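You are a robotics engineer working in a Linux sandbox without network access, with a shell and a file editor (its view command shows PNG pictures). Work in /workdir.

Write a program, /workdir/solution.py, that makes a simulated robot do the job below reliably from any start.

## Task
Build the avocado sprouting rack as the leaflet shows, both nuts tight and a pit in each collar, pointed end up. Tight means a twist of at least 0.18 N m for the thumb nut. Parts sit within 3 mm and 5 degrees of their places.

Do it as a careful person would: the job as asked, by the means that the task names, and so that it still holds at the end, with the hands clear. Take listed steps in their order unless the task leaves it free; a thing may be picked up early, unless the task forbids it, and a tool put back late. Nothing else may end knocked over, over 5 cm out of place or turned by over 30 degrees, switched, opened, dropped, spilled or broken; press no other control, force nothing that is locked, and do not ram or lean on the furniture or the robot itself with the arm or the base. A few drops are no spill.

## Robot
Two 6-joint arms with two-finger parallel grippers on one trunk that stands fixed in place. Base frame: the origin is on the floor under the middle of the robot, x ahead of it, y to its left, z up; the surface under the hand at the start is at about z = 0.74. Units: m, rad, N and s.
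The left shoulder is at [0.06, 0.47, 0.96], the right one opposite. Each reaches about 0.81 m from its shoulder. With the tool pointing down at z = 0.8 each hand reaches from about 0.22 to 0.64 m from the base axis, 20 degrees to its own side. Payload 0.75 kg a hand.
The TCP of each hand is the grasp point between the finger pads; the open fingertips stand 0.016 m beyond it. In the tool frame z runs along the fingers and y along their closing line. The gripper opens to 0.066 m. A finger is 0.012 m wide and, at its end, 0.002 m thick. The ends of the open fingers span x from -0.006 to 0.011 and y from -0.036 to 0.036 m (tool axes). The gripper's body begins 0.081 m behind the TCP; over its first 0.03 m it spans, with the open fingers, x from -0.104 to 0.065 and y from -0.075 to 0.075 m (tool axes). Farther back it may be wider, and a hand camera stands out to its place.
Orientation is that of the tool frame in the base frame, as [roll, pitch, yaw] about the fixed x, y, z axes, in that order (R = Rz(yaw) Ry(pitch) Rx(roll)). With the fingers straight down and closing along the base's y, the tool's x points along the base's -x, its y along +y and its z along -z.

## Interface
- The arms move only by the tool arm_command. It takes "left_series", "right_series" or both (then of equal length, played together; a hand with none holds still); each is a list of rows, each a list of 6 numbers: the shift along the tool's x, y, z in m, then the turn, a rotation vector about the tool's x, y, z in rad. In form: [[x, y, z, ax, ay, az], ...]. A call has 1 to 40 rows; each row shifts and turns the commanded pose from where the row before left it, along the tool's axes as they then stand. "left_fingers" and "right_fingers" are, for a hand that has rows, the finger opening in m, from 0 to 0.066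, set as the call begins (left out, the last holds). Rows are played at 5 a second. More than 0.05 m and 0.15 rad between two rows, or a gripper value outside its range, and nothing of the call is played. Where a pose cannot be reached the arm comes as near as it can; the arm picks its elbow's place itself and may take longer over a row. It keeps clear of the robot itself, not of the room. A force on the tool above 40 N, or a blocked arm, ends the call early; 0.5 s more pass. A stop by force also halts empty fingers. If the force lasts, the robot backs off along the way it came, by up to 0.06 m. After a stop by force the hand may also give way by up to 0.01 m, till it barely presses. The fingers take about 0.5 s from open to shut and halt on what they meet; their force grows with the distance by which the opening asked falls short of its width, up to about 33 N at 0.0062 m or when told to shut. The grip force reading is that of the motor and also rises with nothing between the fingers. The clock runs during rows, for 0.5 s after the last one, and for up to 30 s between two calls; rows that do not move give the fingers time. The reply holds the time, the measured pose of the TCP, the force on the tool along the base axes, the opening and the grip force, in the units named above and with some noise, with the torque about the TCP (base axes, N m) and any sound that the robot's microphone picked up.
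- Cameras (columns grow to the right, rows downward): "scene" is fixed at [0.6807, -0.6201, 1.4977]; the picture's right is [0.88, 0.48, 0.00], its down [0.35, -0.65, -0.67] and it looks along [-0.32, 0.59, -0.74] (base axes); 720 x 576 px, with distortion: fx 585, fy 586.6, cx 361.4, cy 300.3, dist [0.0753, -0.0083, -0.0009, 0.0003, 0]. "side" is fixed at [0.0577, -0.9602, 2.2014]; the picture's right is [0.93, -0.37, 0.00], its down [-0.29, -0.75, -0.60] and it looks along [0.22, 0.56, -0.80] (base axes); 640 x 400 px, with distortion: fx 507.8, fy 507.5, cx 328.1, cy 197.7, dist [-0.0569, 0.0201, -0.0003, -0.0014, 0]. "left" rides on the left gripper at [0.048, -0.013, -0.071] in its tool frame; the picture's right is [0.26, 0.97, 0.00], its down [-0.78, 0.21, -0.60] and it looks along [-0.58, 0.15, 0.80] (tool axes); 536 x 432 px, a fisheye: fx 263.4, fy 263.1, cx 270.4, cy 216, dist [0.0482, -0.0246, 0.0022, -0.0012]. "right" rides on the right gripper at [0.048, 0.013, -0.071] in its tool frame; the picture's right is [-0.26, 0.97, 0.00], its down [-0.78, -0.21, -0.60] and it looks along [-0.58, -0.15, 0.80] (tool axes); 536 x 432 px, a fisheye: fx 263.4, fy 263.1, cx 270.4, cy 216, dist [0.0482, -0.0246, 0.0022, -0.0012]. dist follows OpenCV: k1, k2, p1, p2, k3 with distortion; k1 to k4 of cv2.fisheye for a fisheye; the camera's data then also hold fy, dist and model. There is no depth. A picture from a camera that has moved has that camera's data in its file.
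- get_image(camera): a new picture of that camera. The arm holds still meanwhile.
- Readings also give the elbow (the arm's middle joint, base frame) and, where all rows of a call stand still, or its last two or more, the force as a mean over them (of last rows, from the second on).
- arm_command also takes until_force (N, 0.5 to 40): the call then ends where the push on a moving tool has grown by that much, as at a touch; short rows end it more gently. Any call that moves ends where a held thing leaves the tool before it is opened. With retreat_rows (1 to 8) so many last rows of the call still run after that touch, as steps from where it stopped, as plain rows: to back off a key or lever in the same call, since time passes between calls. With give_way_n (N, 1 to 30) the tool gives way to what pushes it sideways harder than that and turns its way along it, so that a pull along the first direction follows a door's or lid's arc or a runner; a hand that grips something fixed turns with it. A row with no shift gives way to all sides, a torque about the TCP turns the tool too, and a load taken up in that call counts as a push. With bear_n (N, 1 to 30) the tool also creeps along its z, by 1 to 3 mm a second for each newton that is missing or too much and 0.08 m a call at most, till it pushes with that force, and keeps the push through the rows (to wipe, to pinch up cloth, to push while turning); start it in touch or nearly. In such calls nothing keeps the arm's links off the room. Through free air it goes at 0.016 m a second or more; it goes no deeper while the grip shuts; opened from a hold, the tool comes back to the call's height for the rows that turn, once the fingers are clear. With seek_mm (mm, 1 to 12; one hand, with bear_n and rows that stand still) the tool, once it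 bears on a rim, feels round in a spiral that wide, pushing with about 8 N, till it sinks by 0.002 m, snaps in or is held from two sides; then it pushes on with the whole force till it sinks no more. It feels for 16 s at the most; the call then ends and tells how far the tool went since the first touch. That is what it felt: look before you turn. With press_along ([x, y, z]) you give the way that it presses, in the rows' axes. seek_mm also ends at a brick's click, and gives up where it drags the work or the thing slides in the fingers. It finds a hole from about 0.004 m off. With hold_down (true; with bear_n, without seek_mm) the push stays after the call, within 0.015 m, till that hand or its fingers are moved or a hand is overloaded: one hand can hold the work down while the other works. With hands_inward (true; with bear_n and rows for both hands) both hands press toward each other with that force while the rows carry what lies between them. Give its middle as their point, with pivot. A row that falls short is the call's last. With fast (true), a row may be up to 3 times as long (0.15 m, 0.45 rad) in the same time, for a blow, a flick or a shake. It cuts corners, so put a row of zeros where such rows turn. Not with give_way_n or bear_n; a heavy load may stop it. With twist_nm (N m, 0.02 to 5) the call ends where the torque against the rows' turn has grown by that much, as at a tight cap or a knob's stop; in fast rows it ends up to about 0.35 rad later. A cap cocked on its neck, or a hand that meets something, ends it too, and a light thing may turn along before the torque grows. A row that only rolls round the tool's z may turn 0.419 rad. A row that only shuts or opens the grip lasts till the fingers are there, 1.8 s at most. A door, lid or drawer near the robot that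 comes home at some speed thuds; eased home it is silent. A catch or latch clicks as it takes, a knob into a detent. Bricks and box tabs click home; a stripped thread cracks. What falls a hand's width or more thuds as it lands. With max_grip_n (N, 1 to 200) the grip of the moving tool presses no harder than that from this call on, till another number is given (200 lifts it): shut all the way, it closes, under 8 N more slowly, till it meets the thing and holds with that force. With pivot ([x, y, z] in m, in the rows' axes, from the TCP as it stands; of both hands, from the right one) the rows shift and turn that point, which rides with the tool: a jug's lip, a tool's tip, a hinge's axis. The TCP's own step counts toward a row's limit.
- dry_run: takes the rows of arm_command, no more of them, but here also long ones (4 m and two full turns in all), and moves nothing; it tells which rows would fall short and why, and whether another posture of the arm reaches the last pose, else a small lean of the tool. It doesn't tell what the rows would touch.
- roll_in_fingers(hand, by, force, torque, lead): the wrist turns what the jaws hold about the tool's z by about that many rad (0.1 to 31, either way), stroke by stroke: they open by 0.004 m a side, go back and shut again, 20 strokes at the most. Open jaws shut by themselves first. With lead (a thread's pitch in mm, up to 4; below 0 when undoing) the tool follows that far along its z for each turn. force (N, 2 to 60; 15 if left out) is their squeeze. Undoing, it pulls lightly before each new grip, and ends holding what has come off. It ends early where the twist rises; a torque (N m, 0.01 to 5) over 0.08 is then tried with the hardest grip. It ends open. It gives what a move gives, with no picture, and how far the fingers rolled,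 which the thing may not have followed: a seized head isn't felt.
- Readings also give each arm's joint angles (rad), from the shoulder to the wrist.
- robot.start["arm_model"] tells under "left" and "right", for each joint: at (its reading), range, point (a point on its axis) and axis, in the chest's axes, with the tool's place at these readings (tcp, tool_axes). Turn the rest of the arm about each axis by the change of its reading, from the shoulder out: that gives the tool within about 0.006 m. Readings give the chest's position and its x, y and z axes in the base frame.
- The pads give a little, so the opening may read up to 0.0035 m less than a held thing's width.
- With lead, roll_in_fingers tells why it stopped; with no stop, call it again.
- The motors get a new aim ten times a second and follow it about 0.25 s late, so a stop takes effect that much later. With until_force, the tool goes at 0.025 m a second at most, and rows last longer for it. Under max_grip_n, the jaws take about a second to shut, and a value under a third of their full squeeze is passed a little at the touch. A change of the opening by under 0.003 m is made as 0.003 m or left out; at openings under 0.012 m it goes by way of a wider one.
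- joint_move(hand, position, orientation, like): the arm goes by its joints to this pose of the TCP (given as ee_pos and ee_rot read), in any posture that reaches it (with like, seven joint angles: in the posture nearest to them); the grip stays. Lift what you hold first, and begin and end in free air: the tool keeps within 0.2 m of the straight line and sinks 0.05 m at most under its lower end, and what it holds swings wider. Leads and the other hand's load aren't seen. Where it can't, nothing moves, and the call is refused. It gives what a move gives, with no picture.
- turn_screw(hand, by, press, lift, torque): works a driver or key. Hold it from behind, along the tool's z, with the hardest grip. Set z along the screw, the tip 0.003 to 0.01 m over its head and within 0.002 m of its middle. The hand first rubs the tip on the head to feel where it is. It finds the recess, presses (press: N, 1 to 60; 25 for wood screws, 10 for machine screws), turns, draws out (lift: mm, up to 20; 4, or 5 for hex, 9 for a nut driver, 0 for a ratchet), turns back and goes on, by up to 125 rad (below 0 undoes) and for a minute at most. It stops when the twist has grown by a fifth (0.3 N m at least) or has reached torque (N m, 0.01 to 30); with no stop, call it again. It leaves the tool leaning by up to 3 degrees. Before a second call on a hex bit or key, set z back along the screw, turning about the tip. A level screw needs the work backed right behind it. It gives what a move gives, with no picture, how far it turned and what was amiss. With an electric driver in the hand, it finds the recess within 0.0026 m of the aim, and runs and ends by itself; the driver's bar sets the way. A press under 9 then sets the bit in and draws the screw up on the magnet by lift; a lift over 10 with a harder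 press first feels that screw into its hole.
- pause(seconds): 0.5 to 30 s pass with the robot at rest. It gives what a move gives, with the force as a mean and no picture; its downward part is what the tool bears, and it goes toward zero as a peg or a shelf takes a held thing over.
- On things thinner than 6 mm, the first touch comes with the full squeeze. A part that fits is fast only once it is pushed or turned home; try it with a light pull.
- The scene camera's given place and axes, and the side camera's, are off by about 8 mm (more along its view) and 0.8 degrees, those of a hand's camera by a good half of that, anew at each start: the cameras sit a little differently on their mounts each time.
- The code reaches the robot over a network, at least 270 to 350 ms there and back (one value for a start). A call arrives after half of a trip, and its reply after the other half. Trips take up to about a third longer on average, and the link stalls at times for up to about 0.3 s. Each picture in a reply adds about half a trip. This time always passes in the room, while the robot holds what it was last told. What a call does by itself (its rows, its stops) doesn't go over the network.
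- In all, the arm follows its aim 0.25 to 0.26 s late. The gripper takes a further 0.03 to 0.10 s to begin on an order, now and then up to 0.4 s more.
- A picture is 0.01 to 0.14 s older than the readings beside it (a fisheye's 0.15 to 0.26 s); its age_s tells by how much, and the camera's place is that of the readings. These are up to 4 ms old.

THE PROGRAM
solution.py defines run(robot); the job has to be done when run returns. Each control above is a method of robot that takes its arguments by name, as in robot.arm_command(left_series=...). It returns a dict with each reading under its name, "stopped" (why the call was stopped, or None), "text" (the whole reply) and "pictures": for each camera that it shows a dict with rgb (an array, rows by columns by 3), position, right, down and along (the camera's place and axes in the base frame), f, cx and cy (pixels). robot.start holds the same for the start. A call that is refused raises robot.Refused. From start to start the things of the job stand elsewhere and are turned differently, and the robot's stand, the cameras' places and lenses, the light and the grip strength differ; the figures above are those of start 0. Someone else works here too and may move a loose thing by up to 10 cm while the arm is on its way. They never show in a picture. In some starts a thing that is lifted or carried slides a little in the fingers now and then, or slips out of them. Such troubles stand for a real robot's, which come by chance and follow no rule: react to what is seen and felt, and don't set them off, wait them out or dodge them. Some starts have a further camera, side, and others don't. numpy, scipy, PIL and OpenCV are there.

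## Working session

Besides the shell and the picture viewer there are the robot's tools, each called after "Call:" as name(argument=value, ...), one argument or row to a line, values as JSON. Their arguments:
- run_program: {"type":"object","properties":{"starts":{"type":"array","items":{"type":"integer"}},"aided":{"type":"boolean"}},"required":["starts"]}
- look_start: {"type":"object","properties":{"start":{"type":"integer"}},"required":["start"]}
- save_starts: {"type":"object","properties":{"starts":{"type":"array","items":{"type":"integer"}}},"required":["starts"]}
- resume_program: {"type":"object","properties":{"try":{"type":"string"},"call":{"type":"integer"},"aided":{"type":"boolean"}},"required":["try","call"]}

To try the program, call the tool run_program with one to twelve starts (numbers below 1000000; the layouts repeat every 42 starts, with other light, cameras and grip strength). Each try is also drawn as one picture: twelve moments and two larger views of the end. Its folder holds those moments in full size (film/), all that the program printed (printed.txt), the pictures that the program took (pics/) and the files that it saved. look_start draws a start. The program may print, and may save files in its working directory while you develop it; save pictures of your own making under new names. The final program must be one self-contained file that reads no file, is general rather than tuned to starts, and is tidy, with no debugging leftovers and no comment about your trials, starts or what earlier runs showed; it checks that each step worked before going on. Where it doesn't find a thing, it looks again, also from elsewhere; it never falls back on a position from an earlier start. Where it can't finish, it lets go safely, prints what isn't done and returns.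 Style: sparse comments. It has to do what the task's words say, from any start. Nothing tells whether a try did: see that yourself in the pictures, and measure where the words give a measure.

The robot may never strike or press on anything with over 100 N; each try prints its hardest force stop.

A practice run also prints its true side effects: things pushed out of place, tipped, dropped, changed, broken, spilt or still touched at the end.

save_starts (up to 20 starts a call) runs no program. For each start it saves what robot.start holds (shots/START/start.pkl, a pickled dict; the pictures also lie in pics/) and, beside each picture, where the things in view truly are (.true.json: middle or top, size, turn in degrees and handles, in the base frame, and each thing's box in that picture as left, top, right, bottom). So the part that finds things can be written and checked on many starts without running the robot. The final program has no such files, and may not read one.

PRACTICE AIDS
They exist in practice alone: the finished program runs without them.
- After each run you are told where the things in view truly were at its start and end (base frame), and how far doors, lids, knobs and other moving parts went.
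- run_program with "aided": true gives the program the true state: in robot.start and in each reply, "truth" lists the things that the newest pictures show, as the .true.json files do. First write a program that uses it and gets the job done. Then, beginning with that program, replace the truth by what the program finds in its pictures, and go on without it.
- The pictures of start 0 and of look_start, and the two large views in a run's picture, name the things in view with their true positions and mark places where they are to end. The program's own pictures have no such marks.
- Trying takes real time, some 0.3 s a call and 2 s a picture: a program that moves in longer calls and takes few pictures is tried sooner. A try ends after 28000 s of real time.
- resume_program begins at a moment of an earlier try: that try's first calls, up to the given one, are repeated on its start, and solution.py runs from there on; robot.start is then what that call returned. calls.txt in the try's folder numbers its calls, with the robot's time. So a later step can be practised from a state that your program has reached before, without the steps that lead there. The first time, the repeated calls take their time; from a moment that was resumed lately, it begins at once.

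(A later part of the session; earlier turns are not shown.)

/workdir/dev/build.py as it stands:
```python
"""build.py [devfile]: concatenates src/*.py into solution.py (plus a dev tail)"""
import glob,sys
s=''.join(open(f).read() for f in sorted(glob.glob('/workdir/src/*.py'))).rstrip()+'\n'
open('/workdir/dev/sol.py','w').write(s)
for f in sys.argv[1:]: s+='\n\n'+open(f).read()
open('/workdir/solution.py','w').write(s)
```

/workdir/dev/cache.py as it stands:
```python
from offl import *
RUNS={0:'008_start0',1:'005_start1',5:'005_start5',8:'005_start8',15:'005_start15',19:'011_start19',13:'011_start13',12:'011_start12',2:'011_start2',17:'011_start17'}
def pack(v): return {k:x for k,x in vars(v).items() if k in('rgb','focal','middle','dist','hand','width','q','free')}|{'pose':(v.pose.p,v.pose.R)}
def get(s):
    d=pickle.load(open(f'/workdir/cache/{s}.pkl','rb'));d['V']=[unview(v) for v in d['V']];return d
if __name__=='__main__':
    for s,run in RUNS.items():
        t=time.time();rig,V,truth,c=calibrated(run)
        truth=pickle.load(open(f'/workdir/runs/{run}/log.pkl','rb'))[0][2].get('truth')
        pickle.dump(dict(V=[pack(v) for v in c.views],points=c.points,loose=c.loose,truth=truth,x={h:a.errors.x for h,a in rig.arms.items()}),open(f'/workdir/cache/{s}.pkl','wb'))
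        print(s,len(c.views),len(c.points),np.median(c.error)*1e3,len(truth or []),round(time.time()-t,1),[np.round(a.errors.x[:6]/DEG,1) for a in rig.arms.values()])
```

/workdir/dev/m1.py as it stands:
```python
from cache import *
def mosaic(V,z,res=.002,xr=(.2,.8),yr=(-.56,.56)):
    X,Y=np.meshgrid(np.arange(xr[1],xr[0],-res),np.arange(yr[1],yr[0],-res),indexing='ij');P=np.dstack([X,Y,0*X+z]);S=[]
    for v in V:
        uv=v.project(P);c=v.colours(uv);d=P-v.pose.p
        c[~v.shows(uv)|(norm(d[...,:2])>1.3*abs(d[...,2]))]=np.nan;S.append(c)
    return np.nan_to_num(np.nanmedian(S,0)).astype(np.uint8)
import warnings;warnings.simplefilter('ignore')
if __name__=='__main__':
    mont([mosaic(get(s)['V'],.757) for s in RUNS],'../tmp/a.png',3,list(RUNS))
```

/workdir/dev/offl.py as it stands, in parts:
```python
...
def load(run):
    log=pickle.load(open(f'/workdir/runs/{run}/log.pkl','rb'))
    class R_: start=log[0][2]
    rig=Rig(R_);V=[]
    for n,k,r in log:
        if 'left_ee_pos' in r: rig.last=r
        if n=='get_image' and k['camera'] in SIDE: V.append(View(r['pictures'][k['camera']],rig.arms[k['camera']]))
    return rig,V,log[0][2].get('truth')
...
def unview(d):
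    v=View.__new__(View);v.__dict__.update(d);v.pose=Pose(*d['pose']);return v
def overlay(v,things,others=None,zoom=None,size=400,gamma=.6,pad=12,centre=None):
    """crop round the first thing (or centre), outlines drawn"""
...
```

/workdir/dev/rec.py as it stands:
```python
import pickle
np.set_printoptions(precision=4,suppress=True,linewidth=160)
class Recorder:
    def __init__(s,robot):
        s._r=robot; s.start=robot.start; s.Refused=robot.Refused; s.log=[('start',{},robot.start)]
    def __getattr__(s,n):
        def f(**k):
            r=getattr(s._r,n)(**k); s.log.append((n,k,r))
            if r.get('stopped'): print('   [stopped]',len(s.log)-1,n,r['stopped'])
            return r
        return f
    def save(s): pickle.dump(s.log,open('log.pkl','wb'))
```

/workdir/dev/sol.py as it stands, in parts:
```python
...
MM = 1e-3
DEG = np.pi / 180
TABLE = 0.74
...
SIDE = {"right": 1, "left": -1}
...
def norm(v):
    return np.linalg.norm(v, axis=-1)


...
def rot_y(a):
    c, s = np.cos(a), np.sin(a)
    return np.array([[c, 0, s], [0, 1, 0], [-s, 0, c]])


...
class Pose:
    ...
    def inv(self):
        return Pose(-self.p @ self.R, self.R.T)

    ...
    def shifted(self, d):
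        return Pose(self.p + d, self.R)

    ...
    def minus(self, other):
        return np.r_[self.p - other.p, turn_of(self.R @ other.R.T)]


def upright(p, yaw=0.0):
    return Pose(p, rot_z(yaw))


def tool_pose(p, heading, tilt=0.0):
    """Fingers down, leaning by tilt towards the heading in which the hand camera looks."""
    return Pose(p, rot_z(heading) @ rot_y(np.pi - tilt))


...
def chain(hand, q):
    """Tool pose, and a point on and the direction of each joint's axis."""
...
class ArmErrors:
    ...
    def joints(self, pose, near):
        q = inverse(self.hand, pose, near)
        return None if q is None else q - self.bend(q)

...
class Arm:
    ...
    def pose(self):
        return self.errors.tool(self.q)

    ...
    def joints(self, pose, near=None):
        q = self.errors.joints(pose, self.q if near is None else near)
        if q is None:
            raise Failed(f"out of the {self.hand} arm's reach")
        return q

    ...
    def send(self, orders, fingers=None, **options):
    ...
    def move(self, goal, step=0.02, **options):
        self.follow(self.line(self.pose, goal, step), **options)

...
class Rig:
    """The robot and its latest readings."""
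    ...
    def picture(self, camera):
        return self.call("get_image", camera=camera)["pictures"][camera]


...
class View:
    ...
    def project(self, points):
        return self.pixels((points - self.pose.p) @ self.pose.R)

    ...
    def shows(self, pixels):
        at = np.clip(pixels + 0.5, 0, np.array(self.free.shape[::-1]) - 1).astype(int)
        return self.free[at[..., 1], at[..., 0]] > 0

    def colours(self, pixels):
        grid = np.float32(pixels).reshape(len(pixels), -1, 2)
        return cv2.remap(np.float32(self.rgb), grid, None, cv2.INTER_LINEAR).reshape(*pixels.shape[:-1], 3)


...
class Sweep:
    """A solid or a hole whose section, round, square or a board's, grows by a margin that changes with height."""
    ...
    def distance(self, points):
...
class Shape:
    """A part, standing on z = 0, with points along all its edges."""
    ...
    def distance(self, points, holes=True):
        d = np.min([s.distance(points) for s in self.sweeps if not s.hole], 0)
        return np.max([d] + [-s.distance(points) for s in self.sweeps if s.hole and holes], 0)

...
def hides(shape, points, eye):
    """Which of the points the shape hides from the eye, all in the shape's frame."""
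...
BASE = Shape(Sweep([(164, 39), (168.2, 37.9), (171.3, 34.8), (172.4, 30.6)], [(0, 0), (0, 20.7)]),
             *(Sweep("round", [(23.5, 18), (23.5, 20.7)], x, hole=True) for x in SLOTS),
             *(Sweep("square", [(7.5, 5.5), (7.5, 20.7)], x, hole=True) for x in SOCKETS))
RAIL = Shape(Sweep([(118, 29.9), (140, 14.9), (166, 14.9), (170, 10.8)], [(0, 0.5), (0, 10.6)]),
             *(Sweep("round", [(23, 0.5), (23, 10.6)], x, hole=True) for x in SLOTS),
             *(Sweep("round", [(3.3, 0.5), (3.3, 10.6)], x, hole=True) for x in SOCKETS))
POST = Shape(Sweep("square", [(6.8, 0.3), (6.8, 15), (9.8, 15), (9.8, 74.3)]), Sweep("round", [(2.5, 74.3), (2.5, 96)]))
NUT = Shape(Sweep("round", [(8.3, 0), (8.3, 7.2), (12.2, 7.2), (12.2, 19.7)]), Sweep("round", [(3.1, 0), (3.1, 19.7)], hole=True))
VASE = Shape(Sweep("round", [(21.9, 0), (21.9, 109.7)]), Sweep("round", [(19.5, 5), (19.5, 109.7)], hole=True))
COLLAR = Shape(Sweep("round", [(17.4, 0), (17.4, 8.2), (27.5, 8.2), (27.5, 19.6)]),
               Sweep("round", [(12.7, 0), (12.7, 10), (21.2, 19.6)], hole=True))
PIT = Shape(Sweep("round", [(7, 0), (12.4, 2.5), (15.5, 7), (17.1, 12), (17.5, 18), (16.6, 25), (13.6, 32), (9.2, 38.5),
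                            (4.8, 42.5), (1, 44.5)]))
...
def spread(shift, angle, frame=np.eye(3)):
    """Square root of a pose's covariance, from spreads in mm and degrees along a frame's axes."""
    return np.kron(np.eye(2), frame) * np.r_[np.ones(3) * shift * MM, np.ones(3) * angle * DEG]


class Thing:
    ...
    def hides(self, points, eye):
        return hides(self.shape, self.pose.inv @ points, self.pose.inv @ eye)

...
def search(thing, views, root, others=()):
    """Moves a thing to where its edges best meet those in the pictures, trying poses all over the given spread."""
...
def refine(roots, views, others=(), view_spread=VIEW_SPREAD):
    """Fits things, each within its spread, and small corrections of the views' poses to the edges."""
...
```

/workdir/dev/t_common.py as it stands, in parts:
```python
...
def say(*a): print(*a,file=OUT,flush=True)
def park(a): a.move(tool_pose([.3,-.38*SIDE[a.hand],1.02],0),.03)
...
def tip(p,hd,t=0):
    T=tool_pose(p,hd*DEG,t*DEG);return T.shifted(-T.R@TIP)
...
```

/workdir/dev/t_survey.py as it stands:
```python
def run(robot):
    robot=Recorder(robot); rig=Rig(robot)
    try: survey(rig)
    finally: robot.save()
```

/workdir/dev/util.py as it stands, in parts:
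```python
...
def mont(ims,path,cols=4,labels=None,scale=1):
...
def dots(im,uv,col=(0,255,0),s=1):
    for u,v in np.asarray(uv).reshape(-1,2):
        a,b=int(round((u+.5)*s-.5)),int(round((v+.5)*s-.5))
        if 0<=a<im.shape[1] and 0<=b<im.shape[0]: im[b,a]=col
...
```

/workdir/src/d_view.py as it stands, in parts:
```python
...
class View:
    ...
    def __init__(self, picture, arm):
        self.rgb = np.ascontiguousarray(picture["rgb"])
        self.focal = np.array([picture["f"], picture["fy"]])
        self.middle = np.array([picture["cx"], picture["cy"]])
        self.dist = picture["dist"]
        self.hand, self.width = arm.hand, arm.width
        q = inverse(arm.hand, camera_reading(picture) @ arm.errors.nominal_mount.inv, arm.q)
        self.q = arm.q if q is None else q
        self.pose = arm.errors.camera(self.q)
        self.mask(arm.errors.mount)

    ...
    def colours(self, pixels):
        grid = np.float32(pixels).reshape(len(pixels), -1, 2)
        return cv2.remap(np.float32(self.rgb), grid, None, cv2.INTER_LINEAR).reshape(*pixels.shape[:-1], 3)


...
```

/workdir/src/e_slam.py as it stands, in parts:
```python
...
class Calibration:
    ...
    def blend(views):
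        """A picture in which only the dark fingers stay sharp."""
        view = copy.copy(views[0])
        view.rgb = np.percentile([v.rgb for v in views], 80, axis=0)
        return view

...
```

```bash
cd /workdir/dev && cat > colstat.py <<'EOF'
from m1 import *
SH=dict(base=BASE,rail=RAIL,post=POST,vase=VASE,pit=PIT,nut=NUT,red=COLLAR,blue=COLLAR,yellow=COLLAR,white=COLLAR)
L=pickle.load(open('../cache/labels.pkl','rb'))
def things(s): return [Thing(n,SH[n],Pose(p,R)) for n,p,R in L[s]]
def inner(sh,n=150):
    P=np.random.default_rng(0).uniform(*sh.box,(20000,3));return P[sh.distance(P)<-1.1*MM][:n]
def white(V):
    X,Y=np.meshgrid(np.arange(.38,.62,.01),np.arange(-.2,.2,.01));P=np.c_[X.ravel(),Y.ravel(),0*X.ravel()+TABLE];C=[]
    for v in V:
        uv=v.project(P);C.append(v.colours(uv)[v.shows(uv)])
    C=np.concatenate(C);b=C[:,2]-C[:,0]*.5;return np.median(C[b>np.median(b)],0)
def tone(c,w):
    l=np.log((c+8)/(w+8));return np.stack([l[...,0]-l[...,1],l[...,2]-l[...,1],l[...,1]],-1)
if __name__=='__main__':
  D={}
  for s in RUNS:
    V=get(s)['V'];T=things(s)
    for h in SIDE:
        W=[v for v in V if v.hand==h];w=white(W);print(s,h,w,end='; ')
        items=[(t.name,t,t.pose@inner(t.shape)) for t in T]
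        nuts=[t for t in T if t.name=='nut'];pits=[t for t in T if t.name=='pit'];posts=[t for t in T if t.name=='post']
        rnd=np.random.default_rng(1).normal(size=(60,3))*[.004,.004,0]
        items+=[('cork',None,(nuts[0].pose.p+nuts[1].pose.p)/2+rnd),('holder',None,(posts[0].pose.p+posts[1].pose.p)/2+[0,0,.015]+rnd),('beige',None,(pits[1].pose.p+pits[2].pose.p)/2+rnd),('table',None,T[0].pose@(rnd*[20,2,0]+[0,-.065,0]))]
        for n,t,P in items:
            for v in W:
                uv=v.project(P);ok=v.shows(uv)&(norm(P-v.pose.p)<.4)
                for o in T:
                    if o is not t: ok&=~o.hides(P,v.pose.p)
                if ok.sum()>10: D.setdefault(n,{}).setdefault((s,h),[]).append(tone(v.colours(uv)[ok],w))
  print()
  for n,d in D.items():
    A=np.concatenate([np.concatenate(x) for x in d.values()]);M=np.array([np.median(np.concatenate(x),0) for x in d.values()])
    print(n.ljust(7),'med',np.median(A,0),'10%',np.percentile(A,10,0),'90%',np.percentile(A,90,0),'between',M.std(0))
  pickle.dump({n:np.concatenate([np.concatenate(x) for x in d.values()]) for n,d in D.items()},open('../cache/tones.pkl','wb'))
EOF
python3 colstat.py
```

```text
0 right [122.07 134.89 134.75]; 0 left [142.77 165.08 174.  ]; 1 right [125.19 143.71 147.84]; 1 left [201.3  228.87 233.33]; 5 right [135.81 155.43 155.59]; 5 left [149.48 161.48 150.81]; 8 right [155.64 171.39 176.38]; 8 left [186.49 204.46 210.66]; 15 right [158.21 182.28 190.14]; 15 left [188.07 207.54 211.43]; 19 right [172.92 199.09 209.62]; 19 left [218.68 237.6  237.46]; 13 right [114.44 133.64 141.44]; 13 left [172.75 192.64 194.44]; 12 right [132.7  150.16 150.88]; 12 left [177.15 190.5  184.  ]; 2 right [127.51 143.25 145.52]; 2 left [160.29 177.37 182.28]; 17 right [146.9  164.09 169.88]; 17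 left [158.79 179.48 186.5 ]; 
base    med [ 0.13 -0.09 -0.73] 10% [ 0.1  -0.11 -1.06] 90% [ 0.15 -0.07 -0.52] between [0.01 0.01 0.07]
rail    med [ 0.43 -0.31 -0.78] 10% [ 0.37 -0.38 -1.27] 90% [ 0.49 -0.24 -0.62] between [0.02 0.02 0.05]
post    med [ 0.45 -0.58 -0.63] 10% [ 0.35 -0.67 -0.86] 90% [ 0.5  -0.41 -0.09] between [0.02 0.02 0.07]
vase    med [ 0.07 -0.41 -0.8 ] 10% [-0.2  -0.61 -0.96] 90% [ 0.25 -0.19 -0.55] between [0.07 0.05 0.04]
yellow  med [ 0.37 -1.32 -0.11] 10% [ 0.27 -2.06 -0.43] 90% [ 0.42 -0.74  0.06] between [0.04 0.15 0.07]
blue    med [-0.15  0.42 -0.79] 10% [-0.39  0.14 -1.13] 90% [ 0.08  0.56 -0.33] between [0.07 0.06 0.07]
red     med [ 1.11 -0.36 -1.08] 10% [ 0.69 -0.52 -1.46] 90% [ 1.4  -0.17 -0.6 ] between [0.09 0.04 0.06]
nut     med [ 0.42 -1.12 -0.34] 10% [ 0.14 -1.57 -0.98] 90% [ 0.63 -0.29  0.42] between [0.05 0.11 0.19]
cork    med [ 0.41 -0.45 -0.25] 10% [ 0.39 -0.48 -0.59] 90% [ 0.43 -0.44 -0.17] between [0.01 0.01 0.04]
holder  med [ 0.4  -0.44 -0.25] 10% [ 0.38 -0.47 -0.51] 90% [ 0.43 -0.43 -0.16] between [0.01 0.01 0.04]
table   med [ 0.01 -0.    0.02] 10% [-0.01 -0.02 -0.17] 90% [0.04 0.01 0.14] between [0.01 0.01 0.04]
pit     med [ 0.55 -0.55 -0.83] 10% [ 0.49 -0.62 -1.11] 90% [ 0.58 -0.44 -0.57] between [0.02 0.02 0.06]
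white   med [ 0.16 -0.14  0.1 ] 10% [ 0.12 -0.22 -0.27] 90% [ 0.21 -0.09  0.26] between [0.02 0.02 0.09]
beige   med [ 0.23 -0.26 -0.09] 10% [ 0.18 -0.31 -0.19] 90% [ 0.27 -0.17  0.06] between [0.04 0.04 0.05]
```

```bash
cd /workdir/dev && cat > c2.py <<'EOF'
from colstat import *
D=pickle.load(open('../cache/tones.pkl','rb'))
ims=[]
cols=dict(base=(128,128,128),rail=(120,60,0),post=(255,160,0),vase=(0,200,0),pit=(255,0,255),nut=(200,200,0),red=(255,0,0),blue=(0,80,255),yellow=(255,255,120),white=(255,255,255),cork=(0,255,255),beige=(255,200,200),table=(150,150,255))
for a,b in((0,1),(2,1)):
    im=np.zeros((800,800,3),np.uint8)
    for n,c in cols.items():
        A=D[n][np.random.default_rng(0).choice(len(D[n]),1200)]
        u=(A[:,a]+(0.6 if a==0 else 1.7))*350;v=(0.7-A[:,b])*300
        dots(im,np.c_[u,v],c)
    ims.append(im)
mont(ims,'../tmp/a.png',2)
EOF
python3 c2.py
```

```text
(no output)
```

View /workdir/tmp/a.png

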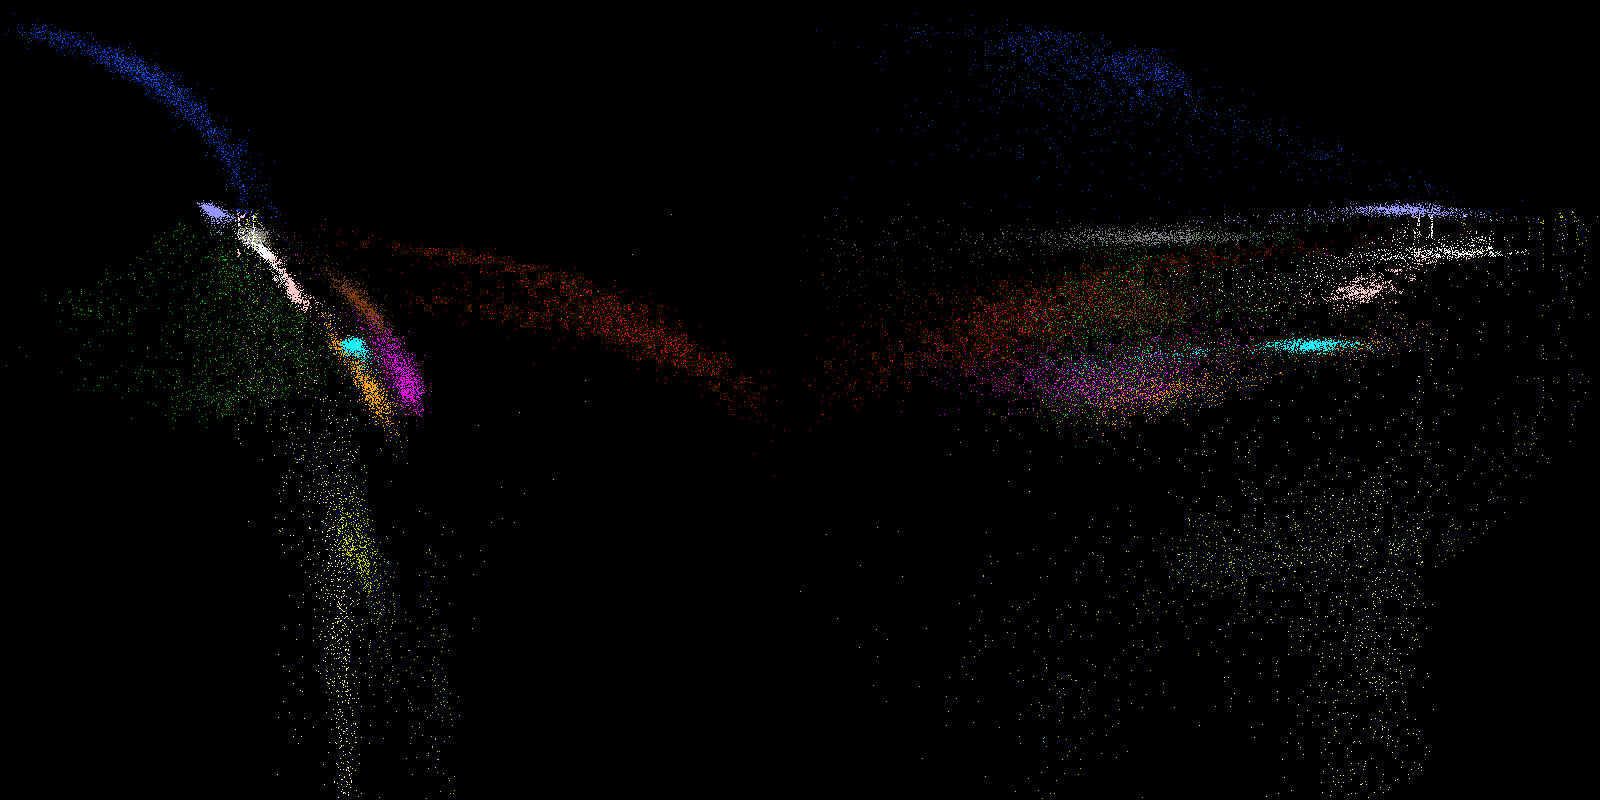

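```bash
cd /workdir && cat > src/h_find.py <<'EOF'
# ---------------------------------------------------------------- finding things

# Each material's range of tones (log red/green, log blue/green, log green, all against the table's), and its blur.
TONES = {"table": ((0, 0, 0.1), (0.02, 0, -0.3), 0.04),
         "base": ((0.12, -0.08, -0.6), (0.14, -0.1, -1.2), 0.05),
         "rail": ((0.36, -0.23, -0.6), (0.5, -0.39, -1.3), 0.045),
         "post": ((0.43, -0.56, -0.45), (0.51, -0.7, -0.85), 0.045),
         "nut": ((0.38, -0.9, 0), (0.5, -1.5, -0.8), 0.16),
         "vase": ((-0.3, -0.3, -0.9), (0.08, -0.5, -0.7), 0.17),
         "pit": ((0.52, -0.47, -0.6), (0.59, -0.63, -1.1), 0.045),
         "red": ((0.8, -0.2, -0.7), (1.5, -0.55, -1.5), 0.15),
         "blue": ((0, 0.27, -0.5), (-0.45, 0.58, -1.15), 0.11),
         "yellow": ((0.33, -0.9, 0), (0.4, -2.2, -0.4), 0.14),
         "white": ((0.13, -0.1, 0.3), (0.17, -0.15, 0.1), 0.045)}
COLLARS = ("yellow", "blue", "white", "red")
SHAPES = {"base": BASE, "rail": RAIL, "post": POST, "nut": NUT, "vase": VASE, "pit": PIT, **dict.fromkeys(COLLARS, COLLAR)}
CELL = 2.5 * MM


def grid(low, high, z, cell=CELL):
    x, y = np.meshgrid(np.arange(low[0], high[0], cell), np.arange(low[1], high[1], cell), indexing="ij")
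    return np.dstack([x, y, np.full_like(x, z)])


def table_colour(views):
    points = grid((0.38, -0.2), (0.62, 0.2), TABLE, 0.01).reshape(-1, 3)
    colours = np.concatenate([v.colours(v.project(points))[v.shows(v.project(points))] for v in views])
    blue = colours[:, 2] - colours[:, 0] / 2
    return np.median(colours[blue > np.median(blue)], 0)


def likeness(kind, points, views, others=()):
    """How much, from 0 to 1, the pictures show a material at each point."""
    a, b, blur = TONES[kind]
    scale = np.array([blur, blur, 0.25])
    flat = points.reshape(-1, 3)
    total, count = np.zeros(len(flat)), np.full(len(flat), 0.1)
    for view in views:
        offset = flat - view.pose.p
        at = np.flatnonzero((offset @ view.pose.R[:, 2] > 0.4 * norm(offset)) & (norm(offset) < 0.45))
        pixels = view.project(flat[at])
        shown = view.shows(pixels)
        for thing in others:
            shown[shown] = ~thing.hides(flat[at[shown]], view.pose.p)
        at = at[shown]
        light = np.log((view.colours(pixels[shown]) + 8) / (view.white + 8))
        tone, line = (light[:, [0, 2, 1]] - light[:, 1:2] * [1, 1, 0] - a) / scale, np.subtract(b, a) / scale
        miss = tone - np.clip(tone @ line / (line @ line), 0, 1)[:, None] * line
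        weight = (0.25 / np.maximum(norm(offset[at]), 0.15)) ** 2
        total[at] += weight * np.exp(-0.5 * (miss ** 2).sum(1))
        count[at] += weight
    return (total / count).reshape(points.shape[:-1])


def stances(kind, fallen=False):
    """The ways a thing can rest on z = 0."""
    shape = SHAPES[kind]
    if kind in ("base", "rail"):
        return [upright((0, 0, 0), a * DEG) for a in range(-180, 0, 4)]
    if not fallen:
        return [upright((0, 0, 0), a * DEG) for a in range(0, 90 if kind == "post" else 1, 15)]
    side = Pose((-shape.height / 2, 0, shape.box[1, 0]), rot_y(np.pi / 2))
    return [upright((0, 0, 0), a * DEG) @ side for a in range(0, 360, 15)] + [Pose((0, 0, shape.height), rot_y(np.pi))]


def candidates(kind, poses, views, low, high, count):
    """The poses, shifted over a part of the table, at which a thing's colour fills its shape and ends there."""
    shape, maps, scores = SHAPES[kind], {}, []
    for pose in poses:
        corners = pose @ shape.points[::5]
        bottom, top = corners[:, 2].min(), corners[:, 2].max()
        radius = (abs(corners[:, :2]).max(0) // CELL + 6) * CELL
        score, levels = 0, (0.8,) if top - bottom < 0.03 else (0.35, 0.7)
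        for z in (round(bottom + share * (top - bottom), 3) for share in levels):
            if z not in maps:
                maps[z] = likeness(kind, grid(low, high, z), views)
            distance = shape.distance(pose.inv @ grid(-radius, radius + CELL / 2, z), holes=kind != "vase")
            inside, around = distance < 0, (distance > 3 * MM) & (distance < 12 * MM)
            pattern = inside / inside.sum() - around / around.sum()
            score = score + cv2.filter2D(maps[z], -1, pattern, borderType=cv2.BORDER_CONSTANT) / len(levels)
        scores.append(score)
    best, which, found = np.max(scores, 0), np.argmax(scores, 0), []
    places = grid(low, high, 0)
    while len(found) < count and best.max() > 0.04:
        at = np.unravel_index(best.argmax(), best.shape)
        found.append((best[at], poses[which[at]].shifted(places[at])))
        best[norm(places - places[at]) < max(0.018, shape.box[1, 1])] = 0
    return found


EOF
python3 - <<'EOF'
import re
s=open('/workdir/src/d_view.py').read()
s=s.replace('''        grid = np.float32(pixels).reshape(len(pixels), -1, 2)
        return cv2.remap(np.float32(self.rgb), grid, None, cv2.INTER_LINEAR).reshape(*pixels.shape[:-1], 3)
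''','''        flat = np.float32(pixels).reshape(-1, 2)
        rows = np.resize(flat, (len(flat) // 256 + 1, 256, 2))
        colours = cv2.remap(self.rgb, rows, None, cv2.INTER_LINEAR).reshape(-1, 3)
        return colours[:len(flat)].reshape(*pixels.shape[:-1], 3)
''').replace('self.rgb = np.ascontiguousarray(picture["rgb"])','self.rgb = np.ascontiguousarray(picture["rgb"], np.float32)')
open('/workdir/src/d_view.py','w').write(s)
s=open('/workdir/src/e_slam.py').read()
s=s.replace("view.rgb = np.percentile([v.rgb for v in views], 80, axis=0)","view.rgb = np.float32(np.percentile([v.rgb for v in views], 80, axis=0))")
open('/workdir/src/e_slam.py','w').write(s)
s=open('/workdir/dev/offl.py').read()
s=s.replace("v.pose=Pose(*d['pose']);return v","v.pose=Pose(*d['pose']);v.rgb=np.float32(v.rgb);return v")
open('/workdir/dev/offl.py','w').write(s)
EOF
python3 dev/build.py dev/rec.py dev/t_common.py dev/t_survey.py; cd dev; cat > d1.py <<'EOF'
from colstat import *
N=dict(base=1,rail=1,post=2,nut=2,vase=4,pit=4,red=1,blue=1,yellow=1,white=1)
for s in RUNS:
    V=get(s)['V'];T=things(s);t0=time.time()
    for h in SIDE:
        W=[v for v in V if v.hand==h];w=table_colour(W)
        for v in W:v.white=w
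    out=[]
    for k,n in N.items():
        C=candidates(k,[p.shifted([0,0,.744]) for p in stances(k)],V,(.25,-.58),(.74,.52),n+2)
        o=[]
        for sc,p in C:
            d=min(norm((t.pose.p-p.p)[:2]) for t in T if t.name==k)
            o.append(f'{sc:.2f}'+(f'({d*1e3:.0f})' if d<.015 else '!'))
        out.append(k+' '+' '.join(o))
    print(s,round(time.time()-t0),' | '.join(out))
EOF
python3 d1.py
```

```text
0 9 base 0.77(1) 0.61! 0.58! | rail 0.51(3) 0.28! 0.26! | post 0.48(3) 0.37(5) 0.12! 0.12! | nut 0.65(0) 0.64(0) 0.22! 0.19! | vase 0.26(1) 0.25(3) 0.23(2) 0.21(9) 0.18! 0.17! | pit 0.58(1) 0.51(2) 0.50(2) 0.47(1) 0.23! 0.17! | red 0.65(2) 0.13! 0.13! | blue 0.60(1) 0.10! 0.09! | yellow 0.51(1) 0.09! 0.08! | white 0.61(1) 0.30! 0.24!
1 9 base 0.72(2) 0.56! 0.54! | rail 0.47(4) 0.27! 0.26! | post 0.38(6) 0.37(2) 0.09(12) 0.09! | nut 0.52(2) 0.51(1) 0.21! 0.15! | vase 0.25(2) 0.23(4) 0.22(1) 0.19(6) 0.16! 0.13! | pit 0.52(2) 0.51(2) 0.51(1) 0.45(2) 0.14! 0.13! | red 0.63(2) 0.10! 0.09! | blue 0.55(2) 0.09! 0.08! | yellow 0.54(1) 0.09! 0.09! | white 0.37(1) 0.21! 0.19!
5 9 base 0.76(1) 0.59! 0.58! | rail 0.53(4) 0.30! 0.30! | post 0.41(4) 0.34(4) 0.12! 0.08! | nut 0.58(0) 0.56(2) 0.20! 0.18! | vase 0.25(1) 0.25(1) 0.23(2) 0.21(2) 0.14! 0.12! | pit 0.62(2) 0.60(1) 0.56(3) 0.56(1) 0.15! 0.14! | red 0.66(1) 0.11! 0.11! | blue 0.58(1) 0.11! 0.09! | yellow 0.57(2) 0.09! 0.08! | white 0.73(2) 0.31! 0.30!
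8 9 base 0.80(1) 0.61! 0.60! | rail 0.53(5) 0.29! 0.27! | post 0.50(8) 0.32(8) 0.21(10) 0.11(10) | nut 0.67(1) 0.63(1) 0.31! 0.22! | vase 0.21(2) 0.17(2) 0.17(3) 0.17! 0.17! 0.16(4) | pit 0.54(3) 0.51(2) 0.48(4) 0.46(4) 0.21! 0.17! | red 0.72(3) 0.10! 0.10! | blue 0.62(2) 0.10! 0.09! | yellow 0.69(2) 0.12! 0.09! | white 0.65(3) 0.12! 0.11!
15 7 base 0.79(1) 0.58! 0.57! | rail 0.51(2) 0.30! 0.29! | post 0.45(3) 0.34(4) 0.13! 0.12! | nut 0.61(2) 0.52(2) 0.28! 0.24! | vase 0.20! 0.18! 0.17(2) 0.17(1) 0.16(2) 0.16! | pit 0.55(1) 0.52(1) 0.50(1) 0.45(0) 0.19! 0.15! | red 0.68(1) 0.10! 0.09! | blue 0.62(0) 0.10! 0.10! | yellow 0.67(1) 0.11! 0.10! | white 0.63(2) 0.13! 0.11!
19 9 base 0.77(2) 0.58! 0.56! | rail 0.53(1) 0.31! 0.30! | post 0.46(4) 0.32(5) 0.14(14) 0.13(14) | nut 0.68(0) 0.50(1) 0.26! 0.19! | vase 0.21(1) 0.19! 0.18! 0.16! 0.16! 0.16(4) | pit 0.42(2) 0.41(2) 0.38(2) 0.35(2) 0.13! 0.12! | red 0.65(1) 0.11! 0.09! | blue 0.60(0) 0.10! 0.09! | yellow 0.47(1) 0.09! 0.08! | white 0.23(4) 0.08! 0.07!
13 9 base 0.74(1) 0.58! 0.55! | rail 0.50(4) 0.29! 0.28! | post 0.41(6) 0.41(3) 0.10! 0.09! | nut 0.54(2) 0.50(0) 0.20! 0.20! | vase 0.23(5) 0.20(8) 0.19(0) 0.17(2) 0.15! 0.13(14) | pit 0.58(2) 0.58(1) 0.55(0) 0.54(2) 0.14! 0.13! | red 0.69(1) 0.11! 0.11! | blue 0.57(1) 0.11! 0.09! | yellow 0.56(1) 0.09! 0.08! | white 0.67(1) 0.22! 0.16!
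12 9 base 0.77(2) 0.59! 0.59! | rail 0.54(2) 0.30! 0.29! | post 0.51(4) 0.41(3) 0.13(15) 0.12! | nut 0.67(4) 0.39(1) 0.28! 0.22! | vase 0.25(3) 0.22(3) 0.20! 0.19! 0.19(11) 0.17(14) | pit 0.51(1) 0.48(1) 0.44(1) 0.41(1) 0.17! 0.17! | red 0.63(1) 0.10! 0.10! | blue 0.57(1) 0.10! 0.09! | yellow 0.57(4) 0.09! 0.09! | white 0.50(5) 0.22! 0.17!
2 9 base 0.80(1) 0.61! 0.60! | rail 0.52(3) 0.29! 0.29! | post 0.50(6) 0.45(3) 0.10(13) 0.09! | nut 0.62(2) 0.60(1) 0.24! 0.20! | vase 0.22(4) 0.20(1) 0.17(1) 0.17(2) 0.14! 0.13! | pit 0.61(2) 0.59(1) 0.55(1) 0.53(1) 0.23! 0.18! | red 0.72(2) 0.11! 0.11! | blue 0.63(1) 0.10! 0.10! | yellow 0.63(1) 0.11! 0.09! | white 0.76(2) 0.19! 0.16!
17 8 base 0.76(0) 0.59! 0.58! | rail 0.54(1) 0.30! 0.29! | post 0.50(5) 0.44(4) 0.13(15) 0.11(14) | nut 0.59(1) 0.50(1) 0.26! 0.23! | vase 0.25(0) 0.23(3) 0.22(1) 0.20(0) 0.16! 0.14! | pit 0.62(0) 0.60(2) 0.58(1) 0.57(2) 0.19! 0.18! | red 0.67(1) 0.12! 0.11! | blue 0.61(1) 0.11! 0.09! | yellow 0.60(2) 0.10! 0.09! | white 0.75(2) 0.16! 0.15!
```

```bash
cd /workdir && python3 - <<'EOF'
s=open('/workdir/src/h_find.py').read()
s=s.replace('''        score, levels = 0, (0.8,) if top - bottom < 0.03 else (0.35, 0.7)
''','''        score, levels = 1, (0.8,) if top - bottom < 0.03 else (0.08, 0.5, 0.92) if top > 0.845 else (0.3, 0.7)
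''').replace('''            score = score + cv2.filter2D(maps[z], -1, pattern, borderType=cv2.BORDER_CONSTANT) / len(levels)
''','''            score = score * np.maximum(cv2.filter2D(maps[z], -1, pattern, borderType=cv2.BORDER_CONSTANT), 0) ** (1 / len(levels))
''')
open('/workdir/src/h_find.py','w').write(s)
EOF
python3 dev/build.py dev/rec.py dev/t_common.py dev/t_survey.py; cd dev; cat > d2.py <<'EOF'
from colstat import *
N=dict(post=2,nut=2,vase=4,pit=4,white=1,red=1,rail=1,base=1)
def near(V,p,n=8):
    ok=[v for v in V if v.shows(v.project(p[None]))[0]]
    return sorted(ok,key=lambda v:norm(v.pose.p-p))[:n]
def job(s):
    V=get(s)['V'];T=things(s);t0=time.time()
    for h in SIDE:
        W=[v for v in V if v.hand==h];w=table_colour(W)
        for v in W:v.white=w
    out=[]
    for k,n in N.items():
        C=candidates(k,[p.shifted([0,0,.744]) for p in stances(k)],V,(.25,-.58),(.74,.52),n+(4 if k=='vase' else 1))
        o=[]
        for sc,p in C:
            t=Thing(k,SHAPES[k],p);W=[copy.copy(v) for v in near(V,t.pose@[0,0,t.shape.height/2])]
            search(t,W,spread([7,7,4],[.5,.5,5]));refine({t:spread([3,3,2],[1,1,2])},W)
            d=min(norm((u.pose.p-t.pose.p)[:2]) for u in T if u.name==k)
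            tint=likeness(k,t.pose@inner(t.shape),W).mean()
            o.append(f'{sc*100:.0f}/{t.support*100:.0f}/{tint*100:.0f}'+(f'' if d<.002 else f'!{d*1e3:.0f}'))
        out.append(k+' '+' '.join(o))
    return f'{s} '+' | '.join(out)
from multiprocessing import Pool
cv2.setNumThreads(1)
for r in Pool(2).imap(job,RUNS):print(r)
EOF
OMP_NUM_THREADS=1 OPENBLAS_NUM_THREADS=1 python3 d2.py
```

```text
0 post 45/54/64 33/57/50 12/52/64 | nut 65/69/60 64/70/65 22/33/38!517 | vase 27/65/53 26/65/55 25/64/48 23/66/47 13/65/54 13/65/55 11/65/53 11/66/47 | pit 57/94/66 50/92/61 49/92/62 45/89/60 17/89/60 | white 61/74/75 30/25/69!469 | red 65/76/77 13/23/23!799 | rail 51/89/48 28/64/33!66 | base 77/70/83 61/39/74!58
1 post 35/61/50 34/66/49 9/62/49 | nut 52/76/52 51/73/47 21/23/32!559 | vase 29/70/52 25/71/46 20/70/42 18/66/48 16/3/33!846 13/68/49 10/4/33!780 9/4/34!836 | pit 51/86/58 50/86/51 48/87/58 43/86/49 14/87/58 | white 37/62/49 21/33/42!215 | red 63/76/70 10/76/73 | rail 47/90/49 27/60/33!66 | base 72/67/73 56/36/74!23
5 post 39/58/53 31/62/44 6/24/4!248 | nut 58/68/59 56/72/56 20/26/22!561 | vase 30/63/51 27/62/51 24/65/47 18/66/46 12/63/51 11/6/24!732 10/65/46 9/61/49 | pit 61/89/68 58/90/68 55/92/66 55/92/70 15/91/70 | white 73/78/80 31/19/72!140 | red 66/77/70 11/24/16!786 | rail 53/87/59 30/66/37!66 | base 76/66/81 59/37/79!22
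8 post 47/65/68 31/65/41 4/22/2!70 | nut 67/70/65 63/72/56 31/57/22!565 | vase 22/66/48 21/67/47 19/72/45 15/65/52 14/3/30!892 12/66/51 12/64/51 11/11/24!738 | pit 52/87/63 49/91/66 45/90/63 44/90/59 14/90/62 | white 65/74/63 12/68/62 | red 72/72/78 10/13/0!54 | rail 53/91/52 29/64/33!66 | base 80/65/82 61/35/73!38
15 post 41/70/58 31/71/40 5/27/10!77 | nut 61/74/59 52/74/51 28/31/43!560 | vase 21/68/46 20/66/45 19/69/49 16/71/45 16/5/33!847 15/68/49 12/66/45 11/5/34!769 | pit 53/91/63 50/90/61 47/88/63 43/89/51 14/91/63 | white 63/78/62 13/22/4!47 | red 68/75/68 10/18/14!48 | rail 51/92/50 30/64/31!66 | base 79/67/77 58/39/65!46
19 post 42/64/58 29/62/37 5/23/3!40 | nut 68/73/62 50/73/47 26/27/38!588 | vase 20/67/43 18/69/39 18/2/36!852 15/66/44 15/10/32!698 14/63/40 12/2/38!801 11/68/40 | pit 40/91/46 38/90/45 36/90/43 32/90/44 11/91/48 | white 23/71/35 8/21/13!46 | red 65/75/67 11/12/2!54 | rail 53/92/52 31/63/34!66 | base 77/63/75 58/36/68!38
13 post 38/65/49 37/62/52 9/44/49 | nut 54/75/48 50/76/46 20/26/26!573 | vase 25/70/45 25/70/47 21/72/41 19/69/45 15/4/32!804 12/7/32!739 11/70/44 11/69/46 | pit 56/90/63 56/93/68 53/93/63 52/94/65 12/92/63 | white 67/77/75 22/29/63!553 | red 69/79/74 11/26/20!795 | rail 50/91/50 29/68/36!66 | base 74/72/78 58/38/71!44
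12 post 48/69/63 37/32/52!3 8/66/48 | nut 67/73/66 39/73/47 28/34/38!544 | vase 28/69/51 24/64/54 23/67/52 23/69/48 13/66/53 12/68/49 12/16/28!725 11/64/54 | pit 48/92/61 46/88/53 41/94/53 39/91/52 13/89/54 | white 50/76/69 22/26/78!350 | red 63/76/70 10/14/7!48 | rail 54/91/51 30/64/31!66 | base 77/67/79 59/35/72!38
2 post 47/65/56 43/63/54 9/32/11!362 | nut 62/72/56 60/73/57 24/27/30!559 | vase 26/66/47 21/64/48 18/70/46 16/66/48 11/67/47 11/66/48 9/70/46 9/64/49 | pit 58/90/68 57/92/65 52/93/66 51/93/64 16/93/64 | white 76/76/78 19/23/75!384 | red 72/73/80 11/12/1!55 | rail 52/91/54 29/63/34!66 | base 80/67/81 61/39/72!38
17 post 47/62/62 42/63/55 8/32/66!4 | nut 59/73/55 50/71/47 26/60/17!538 | vase 30/67/51 26/66/51 21/69/47 19/68/47 12/66/51 10/68/50 9/68/51 9/69/47 | pit 60/87/68 58/87/68 55/86/69 54/84/69 14/85/69 | white 75/62/85 16/21/27!33 | red 67/69/77 12/22/19!800 | rail 54/88/53 30/64/35!66 | base 76/66/83 59/55/70!66
```

```bash
cd /workdir/dev && cat > d3.py <<'EOF'
from colstat import *
from util import ortho
from scipy.spatial import cKDTree
ims=[]
for s in (0,5,12,17,8,2):
    d=get(s);V=d['V'];T=things(s);im=np.ascontiguousarray(mosaic(V,.757,xr=(.2,.9)))
    P=d['points'];sd=np.sqrt(np.trace(d['loose'],axis1=1,axis2=2))
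    ok=(P[:,2]>.765)&(sd<.01)&(np.min([t.shape.distance(t.pose.inv@P,False) for t in T],0)>.012)
    for p in P[ok]: cv2.circle(im,(int((.56-p[1])/.002),int((.9-p[0])/.002)),2,(255,int(np.clip((p[2]-.76)*1000,0,255)),0),-1)
    ims.append(im)
mont(ims,'../tmp/a.png',3)
s=0;V=get(s)['V'];T=things(s);posts=[t for t in T if t.name=='post']
F=Pose((posts[0].pose.p+posts[1].pose.p)/2,posts[0].pose.R)
HOLDER=Shape(Sweep([(62,21),(62.1,20.9)],[(0,0),(0,19.5)]))
h=Thing('holder',HOLDER,F.shifted([0,0,-.004]))
W=sorted([v for v in V if v.shows(v.project(F.p[None]))[0]],key=lambda v:norm(v.pose.p-F.p))[:8]
mont([overlay(v,[h]+posts,T+[h],size=400,pad=40) for v in W],'../tmp/b.png',4)
EOF
python3 d3.py
```

```text
(no output)
```

View /workdir/tmp/a.png

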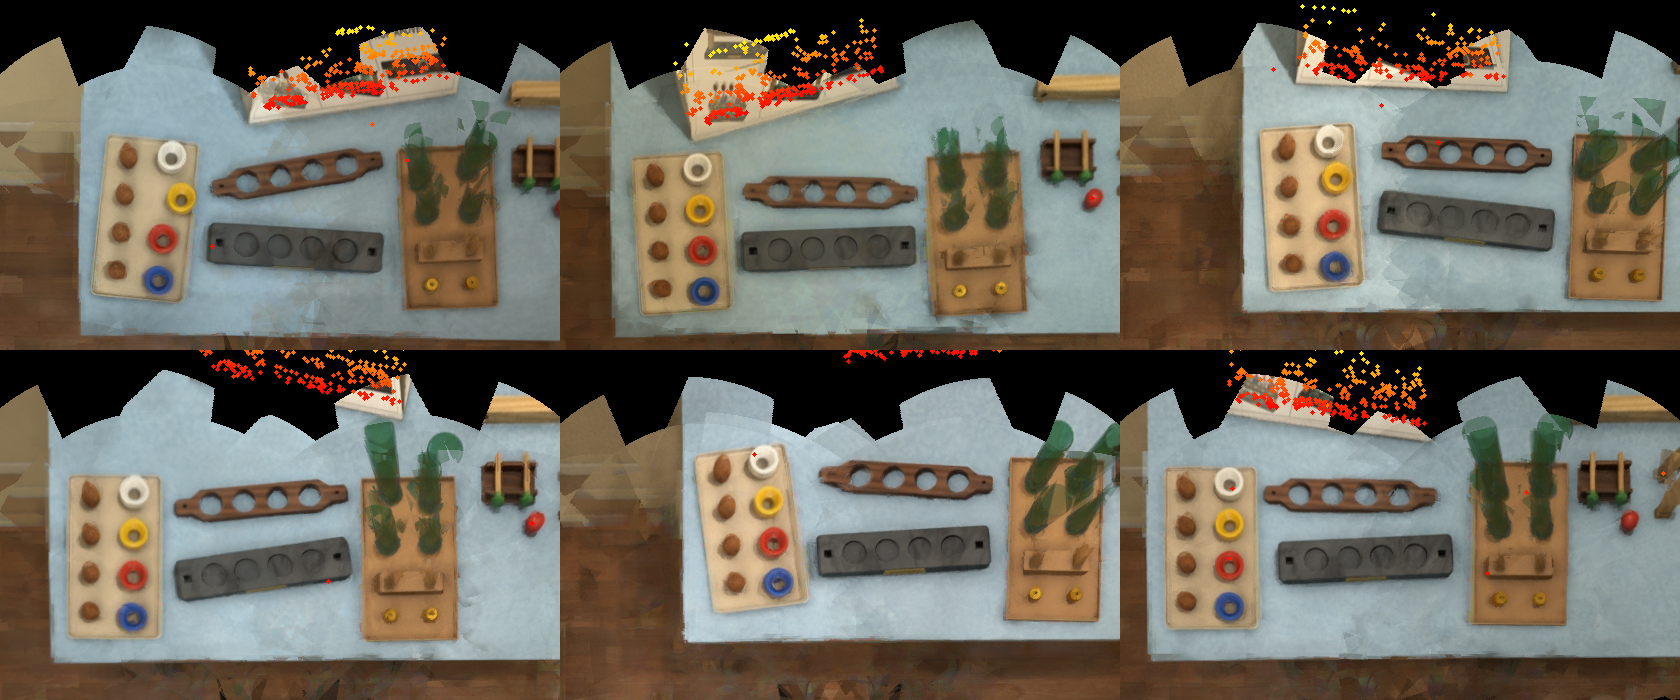

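View /workdir/tmp/b.png

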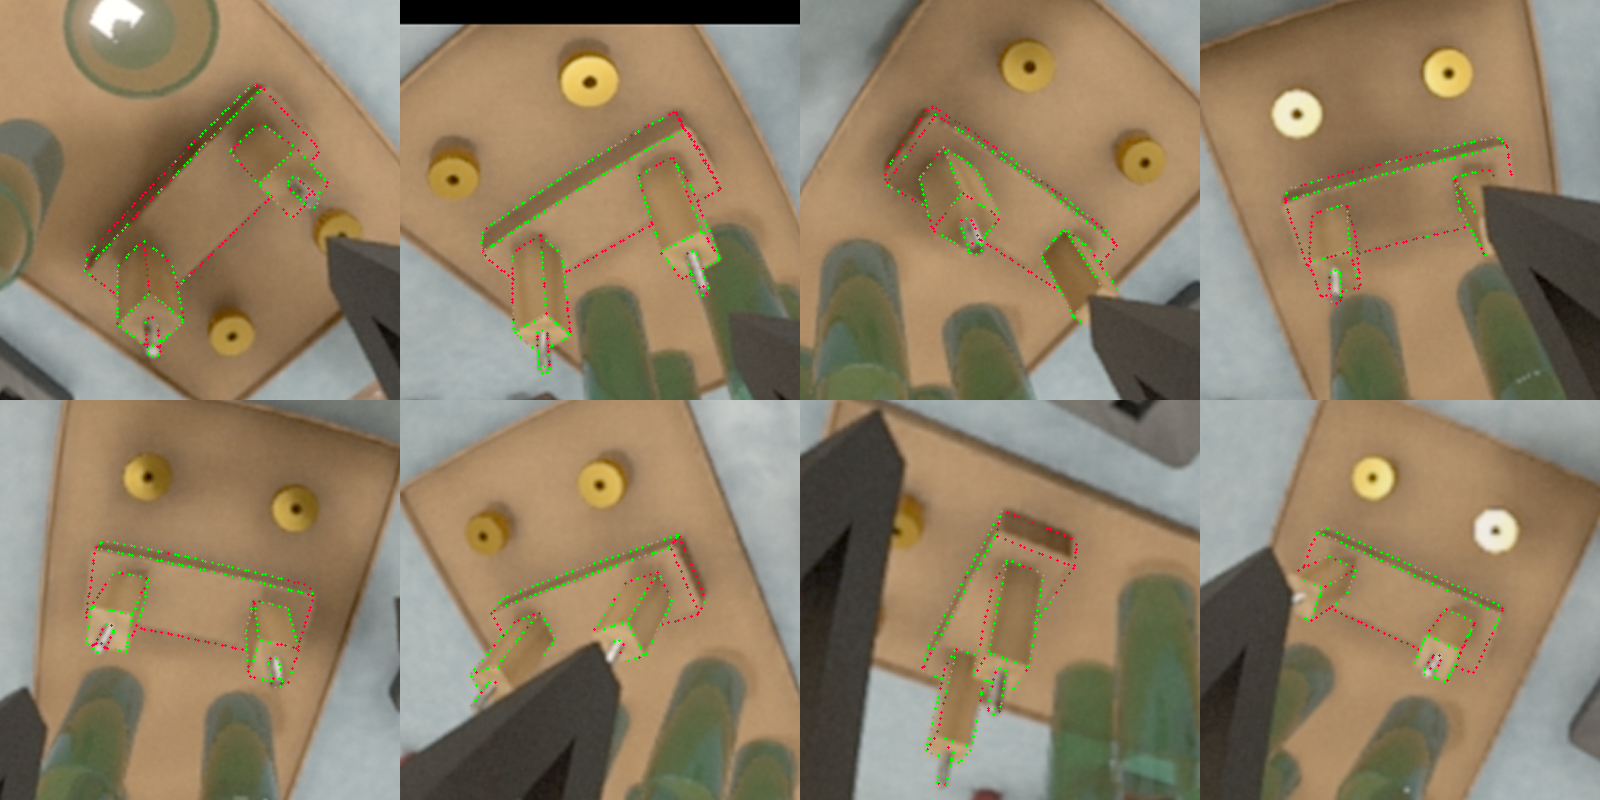

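```bash
cd /workdir && cat > dev/t_wrist.py <<'EOF'
def run(robot):
    robot=Recorder(robot); rig=Rig(robot);rng=np.random.default_rng(0)
    try:
        for a in rig.arms.values(): a.move(tool_pose([*a.pose.p[:2],max(1.02,a.pose.p[2])],0));park(a)
        a=rig.arms['right'];foot=np.array([0,0,.05])
        for p,hd,t in(((.42,-.18,.92),0,0),((.5,-.1,.93),40,20),((.33,-.02,.88),90,0),((.40,-.3,.95),-30,0),((.5,-.03,.93),50,35),((.36,-.1,.88),0,10)):
            G=tip(p,hd,t)
            a.move(G.shifted([0,0,.03]));a.move(G,.008)
            err=lambda G:((a.pose@foot-G@foot)*1e3).round(2)
            say('arrive',err(G),(G.minus(a.pose)[3:]/DEG).round(2))
            for k in range(9):
                if k in(4,6,7,8):
                    G0=G;G=G.shifted([0,0,-.003]);dq=a.joints(G)-a.joints(G0)
                    a.send([a.order+dq]*2);say('  down',err(G));
                    if k==4 or k==8: continue
                _,pts,ax=chain(a.hand,a.q);J=np.cross(ax,a.pose@foot-pts).T
                e=(G@foot-a.pose@foot)[:2];dq=np.zeros(6);dq[3:5]=np.linalg.solve(J[:2,3:5],e)
                q0=a.q;a.send([a.order+dq]*2);say('   wrist',err(G),(dq*1e3).round(1)[3:5],((a.q-q0)*1e3).round(1))
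    finally: robot.save()
EOF
python3 dev/build.py dev/rec.py dev/t_common.py dev/t_wrist.py
```

```text
(no output)
```

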